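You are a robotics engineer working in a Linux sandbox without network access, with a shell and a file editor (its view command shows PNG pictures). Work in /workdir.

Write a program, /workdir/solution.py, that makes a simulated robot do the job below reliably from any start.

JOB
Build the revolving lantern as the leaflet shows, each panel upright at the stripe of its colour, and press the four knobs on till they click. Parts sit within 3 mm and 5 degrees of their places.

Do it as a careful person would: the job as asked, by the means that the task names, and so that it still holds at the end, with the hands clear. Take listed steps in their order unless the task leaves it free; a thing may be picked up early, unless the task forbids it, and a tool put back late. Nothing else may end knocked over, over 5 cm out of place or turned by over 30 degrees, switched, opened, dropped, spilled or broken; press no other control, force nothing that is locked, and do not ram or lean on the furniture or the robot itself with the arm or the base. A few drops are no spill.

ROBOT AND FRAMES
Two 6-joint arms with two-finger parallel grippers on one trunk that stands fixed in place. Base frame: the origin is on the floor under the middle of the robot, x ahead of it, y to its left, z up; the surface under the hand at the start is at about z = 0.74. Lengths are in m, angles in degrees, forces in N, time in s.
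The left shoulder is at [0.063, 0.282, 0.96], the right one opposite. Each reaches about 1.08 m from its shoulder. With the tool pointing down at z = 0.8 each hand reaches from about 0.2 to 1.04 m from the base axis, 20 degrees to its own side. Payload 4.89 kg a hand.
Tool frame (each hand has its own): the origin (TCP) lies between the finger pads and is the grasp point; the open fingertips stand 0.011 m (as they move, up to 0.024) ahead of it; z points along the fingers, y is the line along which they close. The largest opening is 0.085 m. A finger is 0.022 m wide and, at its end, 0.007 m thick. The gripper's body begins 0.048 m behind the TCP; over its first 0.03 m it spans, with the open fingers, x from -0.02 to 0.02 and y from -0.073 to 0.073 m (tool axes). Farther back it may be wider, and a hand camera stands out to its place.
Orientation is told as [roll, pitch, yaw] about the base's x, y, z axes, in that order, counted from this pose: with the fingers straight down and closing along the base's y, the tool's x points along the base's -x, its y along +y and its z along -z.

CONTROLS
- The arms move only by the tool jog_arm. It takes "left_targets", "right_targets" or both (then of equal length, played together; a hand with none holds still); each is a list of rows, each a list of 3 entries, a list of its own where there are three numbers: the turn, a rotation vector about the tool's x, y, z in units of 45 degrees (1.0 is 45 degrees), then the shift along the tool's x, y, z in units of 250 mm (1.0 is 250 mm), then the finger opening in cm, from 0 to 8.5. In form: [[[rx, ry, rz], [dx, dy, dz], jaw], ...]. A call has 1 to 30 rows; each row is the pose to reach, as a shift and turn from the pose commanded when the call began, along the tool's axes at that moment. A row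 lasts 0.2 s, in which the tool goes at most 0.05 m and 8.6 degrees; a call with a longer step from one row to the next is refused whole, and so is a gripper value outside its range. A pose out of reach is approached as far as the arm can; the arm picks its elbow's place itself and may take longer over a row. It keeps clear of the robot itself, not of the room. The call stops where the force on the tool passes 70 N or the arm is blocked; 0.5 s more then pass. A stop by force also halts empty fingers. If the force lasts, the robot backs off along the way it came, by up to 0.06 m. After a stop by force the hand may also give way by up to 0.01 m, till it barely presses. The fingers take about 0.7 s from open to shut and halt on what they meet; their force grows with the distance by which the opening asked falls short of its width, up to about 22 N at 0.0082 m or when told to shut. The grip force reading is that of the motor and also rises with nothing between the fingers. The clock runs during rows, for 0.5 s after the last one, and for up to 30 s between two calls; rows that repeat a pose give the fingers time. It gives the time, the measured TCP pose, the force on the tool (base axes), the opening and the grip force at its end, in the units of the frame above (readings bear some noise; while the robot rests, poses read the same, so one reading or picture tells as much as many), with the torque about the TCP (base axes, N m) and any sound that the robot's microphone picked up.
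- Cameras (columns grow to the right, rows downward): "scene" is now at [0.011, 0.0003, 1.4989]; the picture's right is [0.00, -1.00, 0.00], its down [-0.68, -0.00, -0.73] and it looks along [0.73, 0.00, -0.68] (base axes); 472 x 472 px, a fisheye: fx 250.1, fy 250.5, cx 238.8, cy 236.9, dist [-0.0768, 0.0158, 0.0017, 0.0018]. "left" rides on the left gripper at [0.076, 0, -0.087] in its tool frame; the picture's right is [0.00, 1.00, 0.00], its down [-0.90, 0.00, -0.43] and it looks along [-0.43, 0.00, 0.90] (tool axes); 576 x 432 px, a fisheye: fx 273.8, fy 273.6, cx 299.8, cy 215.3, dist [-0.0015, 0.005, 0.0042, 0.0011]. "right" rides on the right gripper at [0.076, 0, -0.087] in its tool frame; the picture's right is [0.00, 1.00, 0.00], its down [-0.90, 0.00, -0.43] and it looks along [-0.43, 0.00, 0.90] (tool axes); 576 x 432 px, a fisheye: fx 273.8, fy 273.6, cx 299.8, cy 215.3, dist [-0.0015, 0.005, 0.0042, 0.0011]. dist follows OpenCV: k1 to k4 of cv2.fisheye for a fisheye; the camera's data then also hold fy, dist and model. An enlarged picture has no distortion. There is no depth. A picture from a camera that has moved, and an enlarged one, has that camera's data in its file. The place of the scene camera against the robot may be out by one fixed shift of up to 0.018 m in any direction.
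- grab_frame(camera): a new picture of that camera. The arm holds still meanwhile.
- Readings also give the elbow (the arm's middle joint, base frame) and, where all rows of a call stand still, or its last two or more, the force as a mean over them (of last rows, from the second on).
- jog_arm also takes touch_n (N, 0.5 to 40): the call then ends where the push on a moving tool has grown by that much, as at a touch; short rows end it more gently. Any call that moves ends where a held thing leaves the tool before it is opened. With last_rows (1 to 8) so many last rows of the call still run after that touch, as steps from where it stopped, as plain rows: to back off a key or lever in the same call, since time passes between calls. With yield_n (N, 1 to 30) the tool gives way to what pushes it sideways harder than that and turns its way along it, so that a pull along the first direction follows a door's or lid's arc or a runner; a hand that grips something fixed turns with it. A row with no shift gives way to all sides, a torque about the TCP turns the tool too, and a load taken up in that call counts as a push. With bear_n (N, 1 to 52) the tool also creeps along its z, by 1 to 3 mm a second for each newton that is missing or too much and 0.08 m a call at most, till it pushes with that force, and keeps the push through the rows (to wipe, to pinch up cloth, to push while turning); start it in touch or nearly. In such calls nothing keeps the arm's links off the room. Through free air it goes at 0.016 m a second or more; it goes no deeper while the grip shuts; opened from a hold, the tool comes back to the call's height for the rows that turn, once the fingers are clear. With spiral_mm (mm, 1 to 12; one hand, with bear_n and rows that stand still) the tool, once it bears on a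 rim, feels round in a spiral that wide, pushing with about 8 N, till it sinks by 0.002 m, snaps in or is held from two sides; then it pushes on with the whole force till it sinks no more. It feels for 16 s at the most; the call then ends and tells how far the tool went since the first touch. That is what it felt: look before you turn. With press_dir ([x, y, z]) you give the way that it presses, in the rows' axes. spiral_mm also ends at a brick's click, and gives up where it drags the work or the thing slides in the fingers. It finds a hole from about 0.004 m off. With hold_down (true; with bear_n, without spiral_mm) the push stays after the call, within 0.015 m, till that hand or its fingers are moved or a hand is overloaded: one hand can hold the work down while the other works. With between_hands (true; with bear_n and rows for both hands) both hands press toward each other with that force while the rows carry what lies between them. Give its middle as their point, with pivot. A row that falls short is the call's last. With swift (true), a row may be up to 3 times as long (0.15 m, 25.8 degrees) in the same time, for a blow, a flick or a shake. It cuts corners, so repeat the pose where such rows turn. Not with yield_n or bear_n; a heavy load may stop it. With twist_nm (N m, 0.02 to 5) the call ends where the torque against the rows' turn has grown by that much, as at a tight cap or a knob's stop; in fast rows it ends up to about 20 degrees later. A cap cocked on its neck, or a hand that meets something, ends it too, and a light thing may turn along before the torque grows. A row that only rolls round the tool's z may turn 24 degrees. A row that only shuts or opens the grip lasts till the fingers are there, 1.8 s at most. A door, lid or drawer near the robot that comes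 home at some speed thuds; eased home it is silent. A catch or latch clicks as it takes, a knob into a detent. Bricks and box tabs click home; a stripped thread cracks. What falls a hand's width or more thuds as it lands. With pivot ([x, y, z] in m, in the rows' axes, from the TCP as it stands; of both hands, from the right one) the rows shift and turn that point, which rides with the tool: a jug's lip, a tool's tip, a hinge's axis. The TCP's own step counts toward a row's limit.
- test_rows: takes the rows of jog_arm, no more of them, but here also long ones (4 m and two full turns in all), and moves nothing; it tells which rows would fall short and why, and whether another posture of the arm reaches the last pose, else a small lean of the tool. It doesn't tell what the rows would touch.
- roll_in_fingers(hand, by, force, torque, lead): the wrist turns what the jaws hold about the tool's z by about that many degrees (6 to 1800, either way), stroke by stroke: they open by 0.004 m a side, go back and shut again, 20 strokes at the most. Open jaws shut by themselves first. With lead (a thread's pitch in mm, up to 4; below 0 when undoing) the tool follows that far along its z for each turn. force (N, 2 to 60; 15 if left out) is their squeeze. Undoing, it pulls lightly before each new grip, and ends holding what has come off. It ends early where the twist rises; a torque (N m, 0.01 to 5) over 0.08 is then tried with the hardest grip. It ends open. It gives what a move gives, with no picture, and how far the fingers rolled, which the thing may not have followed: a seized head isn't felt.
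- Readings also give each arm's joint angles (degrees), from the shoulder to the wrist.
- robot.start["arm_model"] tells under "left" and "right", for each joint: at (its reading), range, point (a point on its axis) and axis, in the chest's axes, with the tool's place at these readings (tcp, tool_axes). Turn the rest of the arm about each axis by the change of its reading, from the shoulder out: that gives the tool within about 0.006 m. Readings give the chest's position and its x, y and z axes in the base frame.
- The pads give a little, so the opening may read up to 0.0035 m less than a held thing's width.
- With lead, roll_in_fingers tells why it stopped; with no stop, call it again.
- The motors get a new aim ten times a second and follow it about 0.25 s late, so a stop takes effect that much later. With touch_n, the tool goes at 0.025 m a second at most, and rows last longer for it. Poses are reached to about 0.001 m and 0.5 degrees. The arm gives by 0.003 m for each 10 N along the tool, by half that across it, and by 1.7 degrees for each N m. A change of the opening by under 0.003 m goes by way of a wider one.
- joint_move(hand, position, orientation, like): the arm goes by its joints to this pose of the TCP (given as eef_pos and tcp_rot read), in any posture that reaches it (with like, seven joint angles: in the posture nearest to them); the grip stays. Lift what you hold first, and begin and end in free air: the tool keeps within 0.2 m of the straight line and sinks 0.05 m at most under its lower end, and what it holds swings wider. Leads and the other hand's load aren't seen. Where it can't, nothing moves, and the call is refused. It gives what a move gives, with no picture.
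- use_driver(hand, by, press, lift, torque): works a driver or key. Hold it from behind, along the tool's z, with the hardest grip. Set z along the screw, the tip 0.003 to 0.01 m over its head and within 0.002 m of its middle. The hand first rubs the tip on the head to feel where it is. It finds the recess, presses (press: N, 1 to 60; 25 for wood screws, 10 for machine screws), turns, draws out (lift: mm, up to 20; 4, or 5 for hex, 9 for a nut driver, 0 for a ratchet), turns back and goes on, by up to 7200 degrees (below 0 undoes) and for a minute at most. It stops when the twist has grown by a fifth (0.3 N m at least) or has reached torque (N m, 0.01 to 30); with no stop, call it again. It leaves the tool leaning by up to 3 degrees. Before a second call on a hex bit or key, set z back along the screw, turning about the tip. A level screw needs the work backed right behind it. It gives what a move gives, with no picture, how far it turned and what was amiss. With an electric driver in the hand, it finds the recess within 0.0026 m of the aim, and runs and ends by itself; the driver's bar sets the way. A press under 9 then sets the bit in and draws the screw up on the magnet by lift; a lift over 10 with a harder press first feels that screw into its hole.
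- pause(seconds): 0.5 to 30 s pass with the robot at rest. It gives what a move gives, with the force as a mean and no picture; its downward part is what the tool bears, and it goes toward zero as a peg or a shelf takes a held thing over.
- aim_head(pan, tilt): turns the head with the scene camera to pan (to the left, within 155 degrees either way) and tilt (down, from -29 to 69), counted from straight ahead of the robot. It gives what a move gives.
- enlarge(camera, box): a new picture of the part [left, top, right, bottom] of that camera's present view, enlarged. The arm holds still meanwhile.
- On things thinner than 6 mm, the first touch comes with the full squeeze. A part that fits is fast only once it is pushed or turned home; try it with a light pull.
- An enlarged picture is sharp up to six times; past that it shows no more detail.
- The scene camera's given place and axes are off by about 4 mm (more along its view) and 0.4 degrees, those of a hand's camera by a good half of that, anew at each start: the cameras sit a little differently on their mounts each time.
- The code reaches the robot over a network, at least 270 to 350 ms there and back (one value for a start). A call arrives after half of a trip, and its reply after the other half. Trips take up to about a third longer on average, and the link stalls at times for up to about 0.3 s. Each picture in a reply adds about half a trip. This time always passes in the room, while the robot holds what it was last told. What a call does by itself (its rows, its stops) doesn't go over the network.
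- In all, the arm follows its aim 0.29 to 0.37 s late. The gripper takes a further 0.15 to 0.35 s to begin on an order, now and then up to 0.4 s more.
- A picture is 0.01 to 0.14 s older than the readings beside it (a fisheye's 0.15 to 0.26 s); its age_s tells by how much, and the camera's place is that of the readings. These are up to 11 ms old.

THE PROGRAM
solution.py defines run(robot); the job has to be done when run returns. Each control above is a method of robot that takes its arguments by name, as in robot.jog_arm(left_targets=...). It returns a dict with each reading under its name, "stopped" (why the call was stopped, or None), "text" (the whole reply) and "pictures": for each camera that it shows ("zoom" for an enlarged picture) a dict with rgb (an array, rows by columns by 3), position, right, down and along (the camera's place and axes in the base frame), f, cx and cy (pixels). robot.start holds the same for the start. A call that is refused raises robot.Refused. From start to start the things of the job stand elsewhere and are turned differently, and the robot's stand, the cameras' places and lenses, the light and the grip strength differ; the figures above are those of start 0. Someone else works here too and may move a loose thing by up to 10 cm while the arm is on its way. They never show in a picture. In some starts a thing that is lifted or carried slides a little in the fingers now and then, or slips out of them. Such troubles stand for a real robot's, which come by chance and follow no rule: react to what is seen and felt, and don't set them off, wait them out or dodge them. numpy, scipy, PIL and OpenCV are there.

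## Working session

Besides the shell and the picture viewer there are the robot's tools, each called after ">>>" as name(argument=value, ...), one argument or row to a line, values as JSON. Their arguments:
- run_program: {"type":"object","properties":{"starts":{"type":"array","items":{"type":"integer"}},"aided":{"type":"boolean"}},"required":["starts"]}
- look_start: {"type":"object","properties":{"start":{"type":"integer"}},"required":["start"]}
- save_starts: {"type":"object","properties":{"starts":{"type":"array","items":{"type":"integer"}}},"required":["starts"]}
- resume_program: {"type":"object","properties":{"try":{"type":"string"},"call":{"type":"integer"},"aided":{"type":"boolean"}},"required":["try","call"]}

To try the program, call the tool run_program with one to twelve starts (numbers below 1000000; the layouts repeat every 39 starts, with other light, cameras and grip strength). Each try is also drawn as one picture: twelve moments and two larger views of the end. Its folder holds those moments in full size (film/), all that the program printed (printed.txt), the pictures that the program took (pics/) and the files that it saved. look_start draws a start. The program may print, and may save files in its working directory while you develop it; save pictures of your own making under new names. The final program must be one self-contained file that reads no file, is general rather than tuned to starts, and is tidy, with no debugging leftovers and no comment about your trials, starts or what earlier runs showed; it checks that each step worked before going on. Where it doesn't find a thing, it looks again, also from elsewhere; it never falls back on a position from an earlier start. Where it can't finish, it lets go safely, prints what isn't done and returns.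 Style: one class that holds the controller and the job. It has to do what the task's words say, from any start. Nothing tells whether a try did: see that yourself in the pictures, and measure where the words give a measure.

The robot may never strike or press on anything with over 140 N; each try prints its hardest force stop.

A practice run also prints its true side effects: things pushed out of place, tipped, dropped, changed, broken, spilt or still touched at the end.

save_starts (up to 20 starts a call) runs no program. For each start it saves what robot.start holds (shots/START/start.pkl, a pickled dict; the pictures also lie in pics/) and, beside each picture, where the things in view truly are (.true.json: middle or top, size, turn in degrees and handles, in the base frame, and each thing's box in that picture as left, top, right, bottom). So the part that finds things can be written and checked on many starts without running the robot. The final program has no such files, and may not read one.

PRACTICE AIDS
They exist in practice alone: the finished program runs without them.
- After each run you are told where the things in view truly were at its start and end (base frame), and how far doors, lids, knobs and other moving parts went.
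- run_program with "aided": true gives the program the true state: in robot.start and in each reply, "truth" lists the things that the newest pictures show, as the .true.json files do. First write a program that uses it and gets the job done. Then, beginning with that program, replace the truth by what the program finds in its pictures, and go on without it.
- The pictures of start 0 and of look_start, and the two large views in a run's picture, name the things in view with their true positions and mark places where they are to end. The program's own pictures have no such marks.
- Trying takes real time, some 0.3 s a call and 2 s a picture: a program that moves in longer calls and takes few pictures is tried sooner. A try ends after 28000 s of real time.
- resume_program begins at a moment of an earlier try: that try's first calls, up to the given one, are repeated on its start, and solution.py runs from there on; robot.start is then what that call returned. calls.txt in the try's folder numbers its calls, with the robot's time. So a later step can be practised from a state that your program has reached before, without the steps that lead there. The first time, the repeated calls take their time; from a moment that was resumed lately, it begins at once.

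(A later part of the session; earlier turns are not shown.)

```bash
cd /workdir && cat src/a_geom.py src/b_shapes.py
```

```text
"""Builds the revolving lantern with a two-armed robot.

The hand cameras are first calibrated on the lantern's floor. Then each part is found by its
colour, measured by fitting its edges, picked up, measured again in the hand, put in by touch and
checked in its place. Lengths are in metres and angles in degrees; the tables of shapes are in
millimetres. A pose is a 4 x 4 matrix.
"""
from itertools import permutations, product
from types import SimpleNamespace as Record

import cv2
import numpy as np
from scipy.optimize import least_squares
from scipy.sparse.csgraph import dijkstra
from scipy.spatial.transform import Rotation

MM = 0.001
X, Y, Z = np.eye(3)
HANDS = ("left", "right")
OTHER = {"left": "right", "right": "left"}
SIDE = {"left": 1, "right": -1}


# ---------------------------------------------------------------------------------------- poses

def pose_at(position=(0, 0, 0), yaw=0.0, pitch=0.0, roll=0.0):
    pose = np.eye(4)
    pose[:3, :3] = Rotation.from_euler("xyz", [roll, pitch, yaw], degrees=True).as_matrix()
    pose[:3, 3] = position
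    return pose


def tool_at(position, yaw=0.0, pitch=0.0, roll=0.0):
    """The tool's pose for angles as the robot tells them: all zero is fingers down."""
    return pose_at(position, yaw, pitch, roll) @ np.diag([-1.0, 1.0, -1.0, 1.0])


def tool_angles(pose):
    """Yaw, pitch and roll of a tool's pose."""
    return Rotation.from_matrix(pose[:3, :3] * [-1, 1, -1]).as_euler("xyz", degrees=True)[::-1]


def nudge(step):
    """The pose for a shift and a rotation vector in radians; also for a stack of them."""
    step = np.asarray(step, float)
    pose = np.zeros(step.shape[:-1] + (4, 4))
    pose[..., :3, :3] = Rotation.from_rotvec(step[..., 3:]).as_matrix()
    pose[..., :3, 3] = step[..., :3]
    pose[..., 3, 3] = 1
    return pose


def shifted(pose, shift):
    moved = pose.copy()
    moved[:3, 3] += shift
    return moved


def backed(pose, length):
    """A tool's pose, drawn back along its fingers."""
    return shifted(pose, -length * pose[:3, 2])


def between(first, second, share):
    turn = Rotation.from_matrix(first[:3, :3].T @ second[:3, :3]).as_rotvec()
    return shifted(first @ nudge([0, 0, 0, *share * turn]), share * (second - first)[:3, 3])


def inverse(pose):
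    return np.linalg.inv(pose)


def carry(pose, points):
    """Points of a frame, told in the frame in which its pose is given."""
    return np.asarray(points) @ pose[:3, :3].T + pose[:3, 3]


def unit(vectors):
    return vectors / np.maximum(np.linalg.norm(vectors, axis=-1, keepdims=True), 1e-12)


def wrap(angle, period=360.0):
    return (angle + period / 2) % period - period / 2


def yaw_of(pose):
    return np.degrees(np.arctan2(pose[1, 0], pose[0, 0]))


def lean_of(pose):
    return np.degrees(np.arccos(np.clip(pose[2, 2], -1, 1)))


def turn_between(first, second):
    return np.degrees(Rotation.from_matrix(first[:3, :3].T @ second[:3, :3]).magnitude())


def gap_between(first, second):
    return np.linalg.norm(first[:3, 3] - second[:3, 3])


# --------------------------------------------------------------------------------------- solids
# A solid is a box, or a cylinder along its z, given by its pose and its half sizes.

def block(x, y, z, is_round=False):
    """A solid from its three ranges in millimetres; a single number n stands for (-n, n)."""
    low, high = np.array([(-r, r) if np.isscalar(r) else r for r in (x, y, z)], float).T * MM
    return Record(pose=pose_at((low + high) / 2), half=abs(high - low) / 2, is_round=is_round)


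def rod(radius, z):
    return block(radius, radius, z, is_round=True)


def placed(pose, solids):
    return [Record(pose=pose @ s.pose, half=s.half, is_round=s.is_round) for s in solids]


def skeleton(solids, spacing=0.008):
    """Points along the edges of solids."""
    points = [np.zeros((0, 3))]
    for solid in solids:
        ticks = [np.linspace(-h, h, int(2 * h / spacing) + 2) for h in solid.half]
        if solid.is_round:
            angles = np.linspace(0, 2 * np.pi, 4 + int(4 * solid.half[0] / spacing), False)
            own = [(solid.half[0] * np.cos(a), solid.half[0] * np.sin(a), z)
                   for k, a in enumerate(angles)
                   for z in (ticks[2][[0, -1]] if k % 3 else ticks[2])]
        else:
            ends = [t[[0, -1]] for t in ticks]
            own = [p for k in range(3) for p in product(*ends[:k], ticks[k], *ends[k + 1:])]
        points.append(carry(solid.pose, own))
    return np.concatenate(points)


def distance(points, solids):
    """For each point the distance to the nearest solid; below zero inside one."""
    nearest = np.full(len(points), np.inf)
    for solid in solids:
        local = (points - solid.pose[:3, 3]) @ solid.pose[:3, :3]
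        out = abs(local) - solid.half
        if solid.is_round:
            out[:, 0] = np.hypot(local[:, 0], local[:, 1]) - solid.half[0]
            out[:, 1] = -np.inf
        outside = np.sqrt((np.maximum(out, 0) ** 2).sum(1))
        nearest = np.minimum(nearest, outside + np.minimum(out.max(1), 0))
    return nearest


def hidden(points, eye, solids, margin=0.0):
    """Which points lie behind a solid, grown by the margin, as seen from the eye."""
    behind = np.zeros(len(points), bool)
    for solid in solids:
        start = (eye - solid.pose[:3, 3]) @ solid.pose[:3, :3]
        ray = (points - eye) @ solid.pose[:3, :3] + 1e-12
        half = solid.half + margin
        near, far = (-half - start) / ray, (half - start) / ray
        enter, leave = np.minimum(near, far).max(1), np.maximum(near, far).min(1)
        if solid.is_round:
            square = (ray[:, :2] ** 2).sum(1)
            middle = -(ray[:, :2] @ start[:2]) / square
            chord = middle ** 2 - (start[:2] @ start[:2] - half[0] ** 2) / square
            chord = np.sqrt(np.maximum(chord, 0))
            enter, leave = np.maximum(enter, middle - chord), np.minimum(leave, middle + chord)
        behind |= (enter < leave) & (enter < 1) & (enter > 0)
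    return behind


# ---------------------------------------------------------------------------------------- robot

UPPER_ARM, FOREARM, WRIST_OFFSET, WRIST_LINK, TOOL_LENGTH = 0.425, 0.392, 0.134, 0.1, 0.242
WIDE_OPEN = 0.085
CAMERA_MOUNT = np.array([[0, -0.9028, -0.43, 0.076], [1, 0, 0, 0],
                         [0, -0.43, 0.9028, -0.087], [0, 0, 0, 1]])


def fingertip(opening):
    """How far the fingertips stand ahead of the TCP."""
    swing = (opening / 2 - 0.0055) / 0.0573
    return 0.0243 - 0.0573 * (1 - np.sqrt(1 - swing ** 2))


def gripper_solids(opening):
    """The gripper with its camera in the tool's frame; the first two solids are the pads."""
    half, tip = opening / 2 / MM, fingertip(opening) / MM
    finger = [(11, 0, 8, tip - 38, tip), (10, 8, 15, tip - 42, tip - 6),
              (14, 1, 33, tip - 58, tip - 38), (18, 1, 45 - half / 4, tip - 72, tip - 52)]
    solids = [block(x, (side * (half + inner), side * (half + outer)), (back, front))
              for x, inner, outer, back, front in finger for side in (1, -1)]
    return solids + [block(20, 65 + half / 4, (-95, -47)), rod(39, (-290, -93)),
                     block((62, 100), 16, (-116, -78)), block((35, 70), 6, (-125, -98)),
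                     block((-55, -28), 17, (-121, -78))]


def arm_posture(shoulder, side, pose):
    """How an arm with its elbow up holds the tool at a pose, or None if it cannot.

    Gives the arm's heading, the wrist's turn, the reach that is left and the line of the links.
    """
    wrist = pose[:3, 3] - TOOL_LENGTH * pose[:3, 2]
    out = (wrist - shoulder)[:2]
    if np.hypot(*out) < 0.28:
        return None
    heading = np.arctan2(out[1], out[0]) + side * np.arcsin(WRIST_OFFSET / np.hypot(*out))
    ahead = np.array([np.cos(heading), np.sin(heading), 0])
    across = np.array([ahead[1], -ahead[0], 0])
    link = np.cross(across, pose[:3, 2])
    if np.linalg.norm(link) < 0.35:
        return None
    link, inward = unit(link), side * across
    forearm_end = wrist - WRIST_LINK * link - WRIST_OFFSET * inward
    span = np.linalg.norm(forearm_end - shoulder)
    turn = np.degrees(np.arctan2(-pose[:3, 1] @ link, -pose[:3, 0] @ link))
    if span > UPPER_ARM + FOREARM - 0.003 or abs(turn) > 170:
        return None
    line = (forearm_end - shoulder) / span
    along = (UPPER_ARM ** 2 - FOREARM ** 2 + span ** 2) / (2 * span)
    elbow = shoulder + along * line + np.sqrt(UPPER_ARM ** 2 - along ** 2) * np.cross(across, line)
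    links = [shoulder + WRIST_OFFSET * inward, elbow + WRIST_OFFSET * inward, elbow, forearm_end,
             forearm_end + WRIST_OFFSET * inward, wrist]
    return Record(heading=np.degrees(heading), turn=turn, reach_left=UPPER_ARM + FOREARM - span,
                  links=np.concatenate([np.linspace(a, b, 6) for a, b in zip(links, links[1:])]))


# ---------------------------------------------------------------------------------------- edges
# An edge point is a row: place, direction, the normals of its two faces, and its sort.

CREASE, SMOOTH, MARK, WHITE_LINE = range(4)


def line(start, end, first, second, sort=CREASE):
    start, end = np.array(start, float) * MM, np.array(end, float) * MM
    count = int(np.clip(np.linalg.norm(end - start) / 0.002, 3, 20))
    return [np.r_[start + (end - start) * t, unit(end - start), first, second, sort]
            for t in (np.arange(count) + 0.75) / (count + 0.5)]


def rectangle(x, y):
    """Its corners, anticlockwise; a single number n stands for the range (-n, n)."""
    (x0, x1), (y0, y1) = [(-r, r) if np.isscalar(r) else r for r in (x, y)]
    return [(x0, y0), (x1, y0), (x1, y1), (x0, y1)]


def quarter_turned(corners, quarters):
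    return [tuple(carry(pose_at(yaw=90 * quarters), (x, y, 0))[:2]) for x, y in corners]


def sides(corners):
    return list(zip(corners, corners[1:] + corners[:1]))


def prism(corners, bottom, top):
    """The edges of an upright prism; its body lies to the left of the way round its corners."""
    walls = [unit(np.array([b[1] - a[1], a[0] - b[0], 0.0])) for a, b in sides(corners)]
    rows = []
    for k, (a, b) in enumerate(sides(corners)):
        rows += line((*a, bottom), (*a, top), walls[k - 1], walls[k])
        rows += line((*a, top), (*b, top), walls[k], Z)
        rows += line((*a, bottom), (*b, bottom), walls[k], -Z)
    return rows


def marking(corners, height, sort=MARK):
    """An outline on a level face; a white line has its white to the left of the way round."""
    return [row for a, b in sides(corners) for row in line((*a, height), (*b, height), Z, Z, sort)]


def ring(radius, height, middle=(0, 0), below=(0, 1), above=(0, 1), sort=MARK):
    """A level circle; the normals of its faces are given as (outward, upward)."""
    rows = []
    for angle in np.linspace(0, 2 * np.pi, int(np.clip(4 * radius, 12, 72)), False):
        out = np.array([np.cos(angle), np.sin(angle), 0])
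        rows.append(np.r_[(radius * out + (*middle, height)) * MM, np.cross(Z, out),
                          below[0] * out + below[1] * Z, above[0] * out + above[1] * Z, sort])
    return rows


def slopes(profile):
    """The normals, as (outward, upward), along a profile of (radius, height) from the bottom."""
    return [unit(np.array([b[1] - a[1], a[0] - b[0]], float)) for a, b in zip(profile, profile[1:])]


def rims(profile):
    normals = slopes(profile)
    return [row for corner, below, above in zip(profile[1:], normals, normals[1:])
            for row in ring(*corner, (0, 0), below, above, SMOOTH if below @ above > 0.6 else CREASE)]


def flanks(profile, eye):
    """The straight pieces of a turned body's outline, as seen from the eye."""
    rows = []
    for (a, b), (out, up) in zip(zip(profile, profile[1:]), slopes(profile)):
        cosine = (a[0] * MM * out - up * (eye[2] - a[1] * MM)) / (out * np.hypot(*eye[:2]) + 1e-9)
        for side in (1, -1) if abs(cosine) < 1 else ():
            angle = np.arctan2(eye[1], eye[0]) + side * np.arccos(cosine)
            ray = np.array([np.cos(angle), np.sin(angle), 0])
            normal, toward = out * ray + up * Z, 0.05 * unit(eye)
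            rows += line(a[0] * ray + a[1] * Z, b[0] * ray + b[1] * Z,
                         normal + toward, normal - toward, SMOOTH)
    return rows


# --------------------------------------------------------------------------------------- shapes
# Each shape stands on its z = 0. Probes are places (x, y, z) with the colour that shows there.

FLOOR_TOP, CORNER, TENON, POST_TOP, PIN_TOP = 30, 65, 19, 152, 171
CANDLE_HOLE = (0, -23)
STRIPES = ("green", "blue", "red", "yellow")
CORNERS = rectangle(CORNER, CORNER)
POST_SLOTS = (-78, -26, 26, 78)
PANEL_SLOTS = (-63, -21, 21, 63)


def shape(solids, edges=(), profiles=(), probes=(), period=None):
    """A turned shape has no period; another looks the same after a turn by its period."""
    edges = list(edges) + [row for profile in profiles for row in rims(profile)]
    return Record(solids=solids, edges=np.array(edges), profiles=profiles, probes=probes,
                  period=period, skeleton=skeleton(solids))


def probes(colour, height, places):
    return [(x, y, height, colour) for x, y in places]


def around(radius, count=8):
    return [(radius * np.cos(a), radius * np.sin(a)) for a in np.linspace(0, 2 * np.pi, count, False)]


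def floor_shape():
    edges = prism(rectangle(90, 90), 0, FLOOR_TOP) + ring(13.3, FLOOR_TOP, CANDLE_HOLE)
    marks = probes("red", FLOOR_TOP, rectangle(45, 45) + rectangle(80, 80))
    for k, colour in enumerate(STRIPES):
        socket = rectangle(*[(CORNER - 6.7, CORNER + 6.7)] * 2)
        edges += marking(quarter_turned(socket, k), FLOOR_TOP)
        edges += marking(quarter_turned(rectangle((72, 87), 50), k), FLOOR_TOP, WHITE_LINE)
        edges += marking(quarter_turned(rectangle((74, 85), 48)[::-1], k), FLOOR_TOP, WHITE_LINE)
        marks += probes(colour, FLOOR_TOP, quarter_turned([(79.5, y) for y in (-42, -20, 20, 42)], k))
    return shape([block(90, 90, (0, FLOOR_TOP)), rod(1.6, (FLOOR_TOP, 137))], edges,
                 probes=marks, period=360)


def post_shape():
    """The grooves face +x and +y."""
    section = [(-9, -9), (9, -9), (9, -2.8), (3, -2.8), (3, 2.8), (9, 2.8), (9, 9), (2.8, 9),
               (2.8, 3), (-2.8, 3), (-2.8, 9), (-9, 9)]
    return shape([block(9, 9, (TENON, POST_TOP)), block(6, 6, (0, TENON)),
                  rod(2.7, (POST_TOP, PIN_TOP))],
                 prism(section, TENON, POST_TOP) + prism(rectangle(6, 6), 0, TENON),
                 [[(2.7, POST_TOP), (2.7, PIN_TOP - 3.5), (1.2, PIN_TOP), (0, PIN_TOP)]], period=360)


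def frame_shape():
    edges = prism(rectangle(79, 79), 0, 9) + prism(rectangle(51, 51)[::-1], 0, 9)
    edges += [row for corner in CORNERS for row in ring(3.8, 9, corner)]
    bars = [block((51, 79), 79, (0, 9)), block((-79, -51), 79, (0, 9)),
            block(51, (51, 79), (0, 9)), block(51, (-79, -51), (0, 9))]
    marks = []
    for k in range(4):
        marks += probes("red", 9, quarter_turned([(56, 0), (74, 0), (65, 35), (65, -35), (74, 74)], k))
        marks += probes("table", 0, quarter_turned([(35, 35), (92, 45), (92, -45)], k))
    return shape(bars, edges, probes=marks, period=90)


def holder_shape(x, y, height, marks):
    """A wooden block with bare table round it."""
    marks = marks + probes("wood", height, rectangle(x - 5, y - 5) + [(0, y - 5), (0, 5 - y)])
    marks += probes("table", 0, rectangle(x + 14, y + 14))
    return shape([block(x, y, (0, height))], prism(rectangle(x, y), 0, height),
                 probes=marks, period=180)


KNOB_PROFILE = [(0, 0), (9.2, 0), (9.5, 3), (9.5, 10), (7.4, 16), (3.4, 20), (0, 24)]
SHAPES = {
    "floor": floor_shape(),
    "post": post_shape(),
    "frame": frame_shape(),
    "panel": shape([block(2, 61, (0, 130))], prism(rectangle(2, 61), 0, 130), period=180),
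    "candle": shape([rod(12, (0, 38))], profiles=[[(0, 0), (12, 0), (12, 38), (0, 38)]],
                    probes=probes("wax", 20, around(5, 4)) + probes("wax", 38, around(7, 6))
                    + probes("bare", 19, around(28))),
    "drum": shape([rod(41.5, (0, 70)), rod(7, (70, 89))],
                  profiles=[[(0, 0), (41.5, 0), (41.5, 70), (0, 70)], [(7, 72), (7, 89), (0, 89)]],
                  probes=probes("yellow", 68, around(18, 7) + around(30, 11))
                  + probes("other", 68, around(50))),
    "knob": shape([rod(9.4, (0, 12)), rod(5, (12, 21))], profiles=[KNOB_PROFILE],
                  probes=probes("yellow", 10, around(4, 4)) + probes("table", 0, around(27))),
    "post block": holder_shape(30, 105, 30, probes(
        "wood", 30, product((-22, 22), (-52, 0, 52))) + probes(
        "table", 0, product((-44, 44), (-52, 0, 52)))),
    "rack": holder_shape(85, 75, 26, probes(
        "paint", 134, product(PANEL_SLOTS, (-50, 0, 50))) + probes(
        "wood", 26, product((-42, 42), (-69, 69)))),
}
```

```bash
cd /workdir && cat src/c_vision.py src/d_parts.py
```

```text
# --------------------------------------------------------------------------------------- vision
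# A shot is an undistorted picture with its camera's pose, and the solids that may hide things.

def project(shot, points):
    local = (points - shot.pose[:3, 3]) @ shot.pose[:3, :3]
    return shot.centre + shot.focal * local[..., :2] / np.maximum(local[..., 2:], 0.01)


def sample(image, pixels):
    """An image's values at an array of (column, row); zero outside it."""
    flat = pixels.reshape(len(pixels), -1, 2).astype(np.float32)
    return cv2.remap(image, flat, None, cv2.INTER_LINEAR).reshape(pixels.shape[:-1] + image.shape[2:])


def in_view(shot, pixels, border=5):
    return ((pixels > border) & (pixels < np.array(shot.size) - border)).all(-1)


def colour_maps(image, table):
    """How well each pixel shows each colour, given the colour in which the table appears."""
    balanced = cv2.GaussianBlur(image, (0, 0), 0.7) / np.float32(table)
    hue, saturation, value = cv2.split(cv2.cvtColor(balanced, cv2.COLOR_RGB2HSV))

    def ramp(values, low, high):
        return np.clip((values - low) / (high - low), 0, 1)

    def tint(middle, width, least):
        return (ramp(abs(wrap(hue - middle)), width + 4, width - 2) * ramp(value, 0.08, 0.16)
                * ramp(saturation, least - 0.1, least + 0.05))

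    maps = {"red": tint(358, 14, 0.3), "wood": tint(26, 8, 0.45), "yellow": tint(46, 8, 0.5),
            "green": tint(135, 30, 0.35), "blue": tint(220, 20, 0.35),
            "table": ramp(saturation, 0.22, 0.12) * ramp(value, 0.4, 0.6)}
    maps["paint"] = np.max([maps[colour] for colour in STRIPES], axis=0)
    maps["other"] = 1 - maps["yellow"]
    nearby = cv2.blur(balanced * maps["table"][..., None], (45, 45))
    contrast = balanced * cv2.blur(maps["table"], (45, 45))[..., None] / (nearby + 1e-4)
    warm = ramp(contrast[..., 0] - contrast[..., 2], 0.03, 0.07)
    maps["wax"] = (np.maximum(warm, ramp(contrast.mean(2), 1.05, 1.11))
                   * ramp(saturation, 0.33, 0.25) * ramp(value, 0.5, 0.65))
    maps["bare"] = maps["table"] * (1 - maps["wax"])
    return maps


def search_table(form, shots, height, count):
    """The best few places on the table for a shape by its colours, as (score, pose)."""
    cell = 0.003
    xs, ys = np.arange(0.45, 1.25, cell), np.arange(-0.85, 0.85, cell)
    grid = np.stack(np.meshgrid(xs, ys, [height], indexing="ij"), -1)[:, :, 0]
    layers = {}
    for z, colour in {probe[2:] for probe in form.probes}:
        total, views = np.zeros(grid.shape[:2], np.float32), 0.3
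        for shot in shots:
            pixels = project(shot, grid + z * MM * Z)
            seen = sample(shot.open, pixels)
            total, views = total + seen * sample(shot.colours[colour], pixels), views + seen
        layers[z, colour] = np.pad(total / np.maximum(views - 0.3, 0.5), 50)
    colours = [probe[3] for probe in form.probes]
    best, best_yaw = np.zeros(grid.shape[:2]), np.zeros(grid.shape[:2])
    for yaw in np.arange(0, form.period or 1, 4):
        sums = dict.fromkeys(colours, 0)
        for x, y, z, colour in form.probes:
            row, column = 50 + np.rint(carry(pose_at(yaw=yaw), (x, y, 0))[:2] * MM / cell).astype(int)
            sums[colour] = sums[colour] + layers[z, colour][row:row + len(xs), column:column + len(ys)]
        score = np.prod([sums[c] / colours.count(c) for c in sums], axis=0) ** (1 / len(sums))
        best_yaw[score > best] = yaw
        best = np.maximum(best, score)
    best = cv2.GaussianBlur(best, (0, 0), 0.8)
    found = []
    for _ in range(count):
        peak = np.unravel_index(best.argmax(), best.shape)
        found.append((best[peak], pose_at(grid[peak], wrap(best_yaw[peak], form.period or 360))))
        best[np.linalg.norm(grid - grid[peak], axis=-1) < form.skeleton[:, :2].max() + 0.008] = 0
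    return found


def visible_edges(form, pose, shot):
    """The edge points of a shape that a shot should show, with whether each is a bold edge."""
    eye = carry(inverse(pose), shot.pose[:3, 3])
    rows = np.array([*form.edges, *(row for p in form.profiles for row in flanks(p, eye))])
    points, first, second, sort = rows[:, :3], rows[:, 6:9], rows[:, 9:12], rows[:, 12]
    toward = unit(eye - points)
    facing = ((first * toward).sum(1) > 0).astype(int) + ((second * toward).sum(1) > 0)
    keep = (facing == 1) | ((facing == 2) & (sort != SMOOTH))
    keep &= ~hidden(points + 0.0004 * (first + second), eye, form.solids)
    keep &= in_view(shot, project(shot, carry(pose, points)))
    keep &= abs((rows[:, 3:6] * toward).sum(1)) < 0.985
    keep[keep] = ~hidden(carry(pose, points[keep]), shot.pose[:3, 3], shot.blockers, 0.0005)
    return rows[keep], ((facing == 1) | (sort >= MARK))[keep]


def edge_pixels(shot, pose, rows):
    """Where edge points fall in a shot, and the edges' normals there."""
    pixels = project(shot, carry(pose, rows[:, :3]))
    along = unit(project(shot, carry(pose, rows[:, :3] + 1e-4 * rows[:, 3:6])) - pixels)
    return pixels, np.stack([along[:, 1], -along[:, 0]], 1)


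def edge_motion(shot, pose, rows, pivot):
    """How many pixels edge points move across their edges for each nudge about the pivot."""
    pixels, normals = edge_pixels(shot, pose, rows)
    moves = pivot @ nudge(1e-5 * np.eye(6)) @ inverse(pivot) @ pose
    return np.stack([((project(shot, carry(move, rows[:, :3])) - pixels) * normals).sum(1)
                     for move in moves], 1) / 1e-5


def find_edges(shot, pose, rows, reach):
    """For each edge point the way to the likeliest edge across it, in pixels, and its weight."""
    pixels, normals = edge_pixels(shot, pose, rows)
    steps = np.arange(-reach - 1, reach + 1.01, 0.5)
    places = pixels[:, None] + steps[:, None] * normals[:, None]
    by_column, by_row = sample(shot.slopes[0], places), sample(shot.slopes[1], places)
    across = by_column * normals[:, None, :1] + by_row * normals[:, None, 1:]
    along = by_row * normals[:, None, :1] - by_column * normals[:, None, 1:]
    strength = np.linalg.norm(across, axis=2)
    white = rows[:, 12] == WHITE_LINE
    strength[white] = np.maximum(across[white].sum(2), 0)
    middle, before, after = strength[:, 1:-1], strength[:, :-2], strength[:, 2:]
    is_peak = (middle >= before) & (middle > after)
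    is_peak &= middle > 2 * np.linalg.norm(along[:, 1:-1], axis=2)
    merit = is_peak * np.sqrt(middle) * np.exp(-0.5 * (steps[1:-1] / reach) ** 2)
    pick = np.arange(len(rows)), merit.argmax(1)
    middle, before, after = middle[pick], before[pick], after[pick]
    offset = steps[1:-1][pick[1]] + 0.25 * (before - after) / (before - 2 * middle + after - 1e-6)
    weight = is_peak[pick] * np.clip((middle - 1.2) / 3, 0, 1)
    return np.where(weight > 0, offset, 0), weight


def search_edges(form, pose, shots, spread, pivot):
    """Poses within twice the spread at which the shape's bold edges fall best on the pictures'."""
    views = []
    for shot in shots:
        rows, bold = visible_edges(form, pose, shot)
        if bold.sum() > 5:
            views.append((shot, rows[bold][::bold.sum() // 120 + 1]))
    if not views:
        return []
    motion = np.concatenate([edge_motion(shot, pose, rows, pivot) for shot, rows in views])
    speed = np.sqrt((motion ** 2).mean(0)) * 1.4 + 1e-6
    step = 1.5
    while np.prod(2 * np.rint(2 * spread * speed / step) + 1) > 5000:
        step *= 1.3
    ticks = [np.arange(-n, n + 1) * step for n in np.rint(2 * spread * speed / step)]
    trials = np.array(list(product(*ticks))) / speed
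    while True:
        moves = pivot @ nudge(trials) @ inverse(pivot) @ pose
        score = 0
        for shot, rows in views:
            normals = edge_pixels(shot, pose, rows)[1]
            doubled = np.stack([normals[:, 0] ** 2 - normals[:, 1] ** 2, 2 * normals.prod(1)], 1)
            points = rows[:, :3] @ moves[:, :3, :3].transpose(0, 2, 1) + moves[:, None, :3, 3]
            field = cv2.GaussianBlur(shot.field, (0, 0), 0.5 * step)
            score = score + (sample(field, project(shot, points)) * doubled).sum((1, 2))
        score = score * np.exp(-0.015 * ((trials / (spread + 1e-9)) ** 2).sum(1))
        chosen = []
        for k in np.argsort(-score)[:400]:
            if all(abs((trials[k] - trials[j]) * speed).max() > 1.5 * step for j in chosen):
                chosen.append(k)
                if len(chosen) == 6:
                    break
        if step < 2.5:
            return list(moves[chosen[:3]])
        step /= 2
        ticks = [(-step, 0, step) if wide else (0,) for wide in 2 * spread * speed > step]
        trials = (trials[chosen, None] + np.array(list(product(*ticks))) / speed).reshape(-1, 6)


def refine_edges(form, pose, guess, shots, spread, pivot):
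    """Pulls a shape's edges onto the pictures'; gives the pose and the share of edges that fit."""
    free = spread > 0
    for reach in (4, 3, 2, 2, 1.5):
        motions, offsets, weights, counted = [], [], [], []
        for shot in shots:
            rows, bold = visible_edges(form, pose, shot)
            if bold.sum() > 5:
                offset, weight = find_edges(shot, pose, rows, reach)
                motions.append(edge_motion(shot, pose, rows, pivot)[:, free])
                offsets.append(offset)
                weights.append(weight * np.where(bold, 1, 0.3 * (reach < 3)))
                counted.append(bold)
        if not motions:
            return Record(pose=pose, match=0.0)
        motion, offset, weight, bold = map(np.concatenate, (motions, offsets, weights, counted))
        moved = inverse(pivot) @ pose @ inverse(guess) @ pivot
        moved = np.r_[moved[:3, 3], Rotation.from_matrix(moved[:3, :3]).as_rotvec()][free]
        step = np.zeros(6)
        for _ in range(5):
            trust = 0.5 * weight / (1 + ((offset - motion @ step[free]) / (0.35 * reach)) ** 2)
            step[free] = np.linalg.solve(
                motion.T @ (motion * trust[:, None]) + np.diag(spread[free] ** -2.0),
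                motion.T @ (offset * trust) - moved / spread[free] ** 2)
        pose = pivot @ nudge(step) @ inverse(pivot) @ pose
    return Record(pose=pose, match=np.minimum(3 * weight[bold], 1).mean())


def fit_shape(form, guess, shots, spread, pivot=None):
    """A shape's pose in the shots near a guess, and the share of its edges that were found.

    The spread is the guess's doubt along and about the axes of the pivot, in mm and degrees.
    """
    pivot = guess if pivot is None else pivot
    spread = np.r_[np.array(spread[:3]) * MM, np.radians(spread[3:])]
    starts = [guess] + search_edges(form, guess, shots, spread, pivot)
    return max((refine_edges(form, start, guess, shots, spread, pivot) for start in starts),
               key=lambda fit: fit.match)


def make_shot(picture, tool, mount_error, hands):
    """A shot from an enlarged picture, with the images that the edge searches work on."""
    given = pose_at(picture["position"])
    axes = np.array([picture["right"], picture["down"], picture["along"]]).T
    given[:3, :3] = Rotation.from_matrix(axes).as_matrix()
    image = np.asarray(picture["rgb"], np.float32)
    smooth = cv2.GaussianBlur(image, (0, 0), 0.9)
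    slopes = [cv2.Scharr(smooth, -1, *order) / 32 for order in ((1, 0), (0, 1))]
    xx, yy, xy = [(slopes[a] * slopes[b]).sum(2) for a, b in ((0, 0), (1, 1), (0, 1))]
    return Record(pose=tool @ mount_error @ inverse(tool) @ given, tool=tool, focal=picture["f"],
                  centre=np.array([picture["cx"], picture["cy"]]), size=image.shape[1::-1],
                  image=image, slopes=slopes, hands=hands, blockers=hands,
                  field=np.dstack([xx - yy, 2 * xy]) / (xx + yy + 16)[..., None])


def add_colours(shot, height):
    """Gives a shot of the table its colour maps, and a map of where no hand is in the way."""
    pixels = np.stack(np.meshgrid(*[np.arange(0, n, 4) + 1.5 for n in shot.size]), -1)
    rays = np.dstack([(pixels - shot.centre) / shot.focal, np.ones(pixels.shape[:2])])
    rays = rays @ shot.pose[:3, :3].T
    eye = shot.pose[:3, 3]
    ground = eye + rays * (height - eye[2]) / np.minimum(rays[..., 2:], -0.05)
    free = ~hidden(ground.reshape(-1, 3), eye, shot.hands, 0.002).reshape(pixels.shape[:2])
    shot.open = cv2.resize(free.astype(np.float32), shot.size)
    small = shot.image[1::4, 1::4]
    pale = free & (small.min(2) > 0.72 * small.max(2)) & (small.max(2) > 70)
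    shot.colours = colour_maps(shot.image, np.median(small[pale], axis=0) if pale.any() else 200)



def solve_mounts(floor, views):
    """The floor's pose and each camera's error on its mount, from (hand, shot) views of the floor.

    Each view may be a little out of its given place; also gives by how much the worst one is.
    """
    marks = []
    for hand, shot in views:
        pose = fit_shape(SHAPES["floor"], floor, [shot], (4, 4, 4, 0.3, 0.3, 1.5)).pose
        rows = visible_edges(SHAPES["floor"], pose, shot)[0]
        rows = rows[rows[:, 12] == WHITE_LINE]
        pixels, normals = edge_pixels(shot, pose, rows)
        offset, weight = find_edges(shot, pose, rows, 1.5)
        marks.append((rows[:, :3], pixels + offset[:, None] * normals,
                      normals * ((weight > 0.5) & (abs(offset) < 0.8))[:, None]))
    doubt = np.r_[[0.01] * 4, ([0.002] * 3 + [0.004] * 3) * 2, [0.00013] * 3 * len(views)]

    def unpack(scaled):
        values = scaled * doubt
        errors = CAMERA_MOUNT @ nudge(values[4:16].reshape(2, 6)) @ inverse(CAMERA_MOUNT)
        return (floor @ nudge([*values[:3], 0, 0, values[3]]), dict(zip(HANDS, errors)),
                values[16:].reshape(-1, 3))

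    def misfits(scaled):
        pose, errors, shifts = unpack(scaled)
        parts = [scaled]
        for (hand, shot), (points, pixels, normals), shift in zip(views, marks, shifts):
            seen = shot.tool @ inverse(shot.tool @ errors[hand]) @ shifted(pose, shift)
            parts.append(((project(shot, carry(seen, points)) - pixels) * normals).sum(1))
        return np.concatenate(parts)

    pose, errors, shifts = unpack(least_squares(misfits, np.zeros(len(doubt))).x)
    return pose, errors, abs(shifts).max()


# ------------------------------------------------------------------------------------- handling

TILTS = (0, -10, 10, -18, 18, -25, 25, -30, 30, -35, 35, -42, 42, -50, 50)
ANY_YAW, QUARTERS = range(0, 360, 15), range(0, 360, 90)
STAND_OFF, HOVER, RELEASE = 0.075, 0.022, 0.008
LINK_RADIUS, TALLEST = 0.055, 0.197

# Where the tool stands (x, y) for wide shots of the table, in a first round and in later ones.
OVERVIEW_SPOTS = (((0.76, 0.46), (0.74, 0.12)), ((0.7, 0.6), (0.8, 0.28), (0.64, 0.06)),
                  ((0.84, 0.5), (0.62, 0.32), (0.78, 0.04)))
# The tool's bearing, lean and spin, how far right and down the floor is in the picture, the range.
CALIBRATION_VIEWS = ((12, 25, 0, 0, 8, 0.44), (0, 12, 0, 0, -18, 0.26), (0, 20, 50, -20, 0, 0.26),
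                     (0, 25, 115, 0, 12, 0.26), (0, 20, -50, 20, 5, 0.26),
                     (0, 25, -115, 0, -12, 0.26), (-25, 25, 0, 0, 5, 0.42))


def handling(width, low, depth, yaws, spots=((0, 0),), margin=10, sunk=0, entry=0):
    """How a part is held and put in; lengths in millimetres.

    The fingers reach down to the height low, and the spot lies the depth behind their tips. The
    part stands so far sunk in its holder, and first meets its place at the entry above its seat.
    """
    grips = []
    for yaw, tilt, (along, across) in product(yaws, TILTS, spots):
        sine = np.sin(np.radians(tilt))
        tips = tool_at(np.array([along - depth * sine, across, low + 11 * abs(sine)]) * MM, 0, tilt)
        grips.append(Record(pose=pose_at(yaw=yaw) @ backed(tips, fingertip(width * MM)),
                            yaw=yaw, tilt=tilt, style=(tilt, along, across)))
    return Record(grips=grips, width=width * MM, opening=(width + 2 * margin) * MM,
                  sunk=sunk * MM, entry=entry * MM)


HANDLING = {
    "candle": handling(24, 19, 10, ANY_YAW, entry=12),
    "drum": handling(14, 72, 8, ANY_YAW, entry=85),
    "post": handling(18, 116, 17, QUARTERS, margin=7, sunk=TENON, entry=TENON),
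    "panel": handling(4, 100, 15, (90, 270), ((0, 0), (-15, 0), (15, 0)), margin=7, sunk=18,
                      entry=POST_TOP - TENON),
    "frame": handling(28, 1.5, 0, QUARTERS, ((0, -CORNER), (0, CORNER)), entry=PIN_TOP - POST_TOP),
    "knob": handling(19, 2.5, 8, ANY_YAW, entry=10),
    "floor": handling(3.2, FLOOR_TOP + 4, 10, ANY_YAW),
}
SHOVING = {kind: handling(60, 8, 0, (0,), ((-half - 25, 0),), margin=0)
           for kind, half in (("floor", 90), ("rack", 85))}


def lantern_place(title, kind, spot, height, yaw=0, posts=(), colour=None):
    """A part's seat in the floor's frame, with the corners whose posts guide it."""
    return Record(title=title, kind=kind, seat=pose_at(np.array([*spot, height]) * MM, yaw),
                  posts=posts, colour=colour)


CORNER_NAMES = ("red-yellow", "yellow-green", "green-blue", "blue-red")
FRAME_SEAT = FLOOR_TOP - TENON + POST_TOP
POST_PLACES = [lantern_place(f"{name} post", "post", CORNERS[k], FLOOR_TOP - TENON, 90 * k)
               for k, name in enumerate(CORNER_NAMES)]
PANEL_PLACES = [lantern_place(f"{colour} panel", "panel", quarter_turned([(CORNER, 0)], k)[0],
                              FLOOR_TOP, 90 * k, ((k + 1) % 4, (k + 2) % 4), colour)
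                for k, colour in enumerate(STRIPES)]
KNOB_PLACES = [lantern_place(f"{name} knob", "knob", CORNERS[k], FRAME_SEAT + 9, posts=(k,))
               for k, name in enumerate(CORNER_NAMES)]
LEAFLET_STEPS = [lantern_place("candle", "candle", CANDLE_HOLE, FLOOR_TOP - 12),
                 lantern_place("drum", "drum", (0, 0), 52),
                 *[POST_PLACES[k] for k in (2, 1, 3, 0)],
                 *[PANEL_PLACES[k] for k in (1, 0, 3, 2)],
                 lantern_place("frame", "frame", (0, 0), FRAME_SEAT, posts=range(4)),
                 *[KNOB_PLACES[k] for k in (1, 2, 0, 3)]]

# How far a thing's pose is in doubt (mm along and degrees about its axes) where it stands, when
# it is looked at again, and in the hand (the tool's axes).
STANDING = {"post": (2, 2, 0, 0.5, 0.5, 3), "panel": (1, 2, 0, 0, 2, 1),
            "candle": (4, 4, 0, 0, 0, 0), "drum": (4, 4, 0, 0, 0, 0), "knob": (4, 4, 0, 0, 0, 0),
            "floor": (3, 3, 0, 0, 0, 1.5), "frame": (4, 4, 0, 0, 0, 2),
            "rack": (4, 4, 0, 0, 0, 2), "post block": (4, 4, 0, 0, 0, 2)}
SEATED = (1, 1, 2, 1.5, 1.5, 2)
IN_HAND = (4, 0.4, 4, 0.5, 4, 0.5)
GOOD_MATCH = 0.5

# Sideways tries, in millimetres, for a part that lands on the rim of its place.
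PECKS = [(0, 0), (0, 0)] + around(0.6, 4) + around(1.1, 7) + around(1.8, 9)
```

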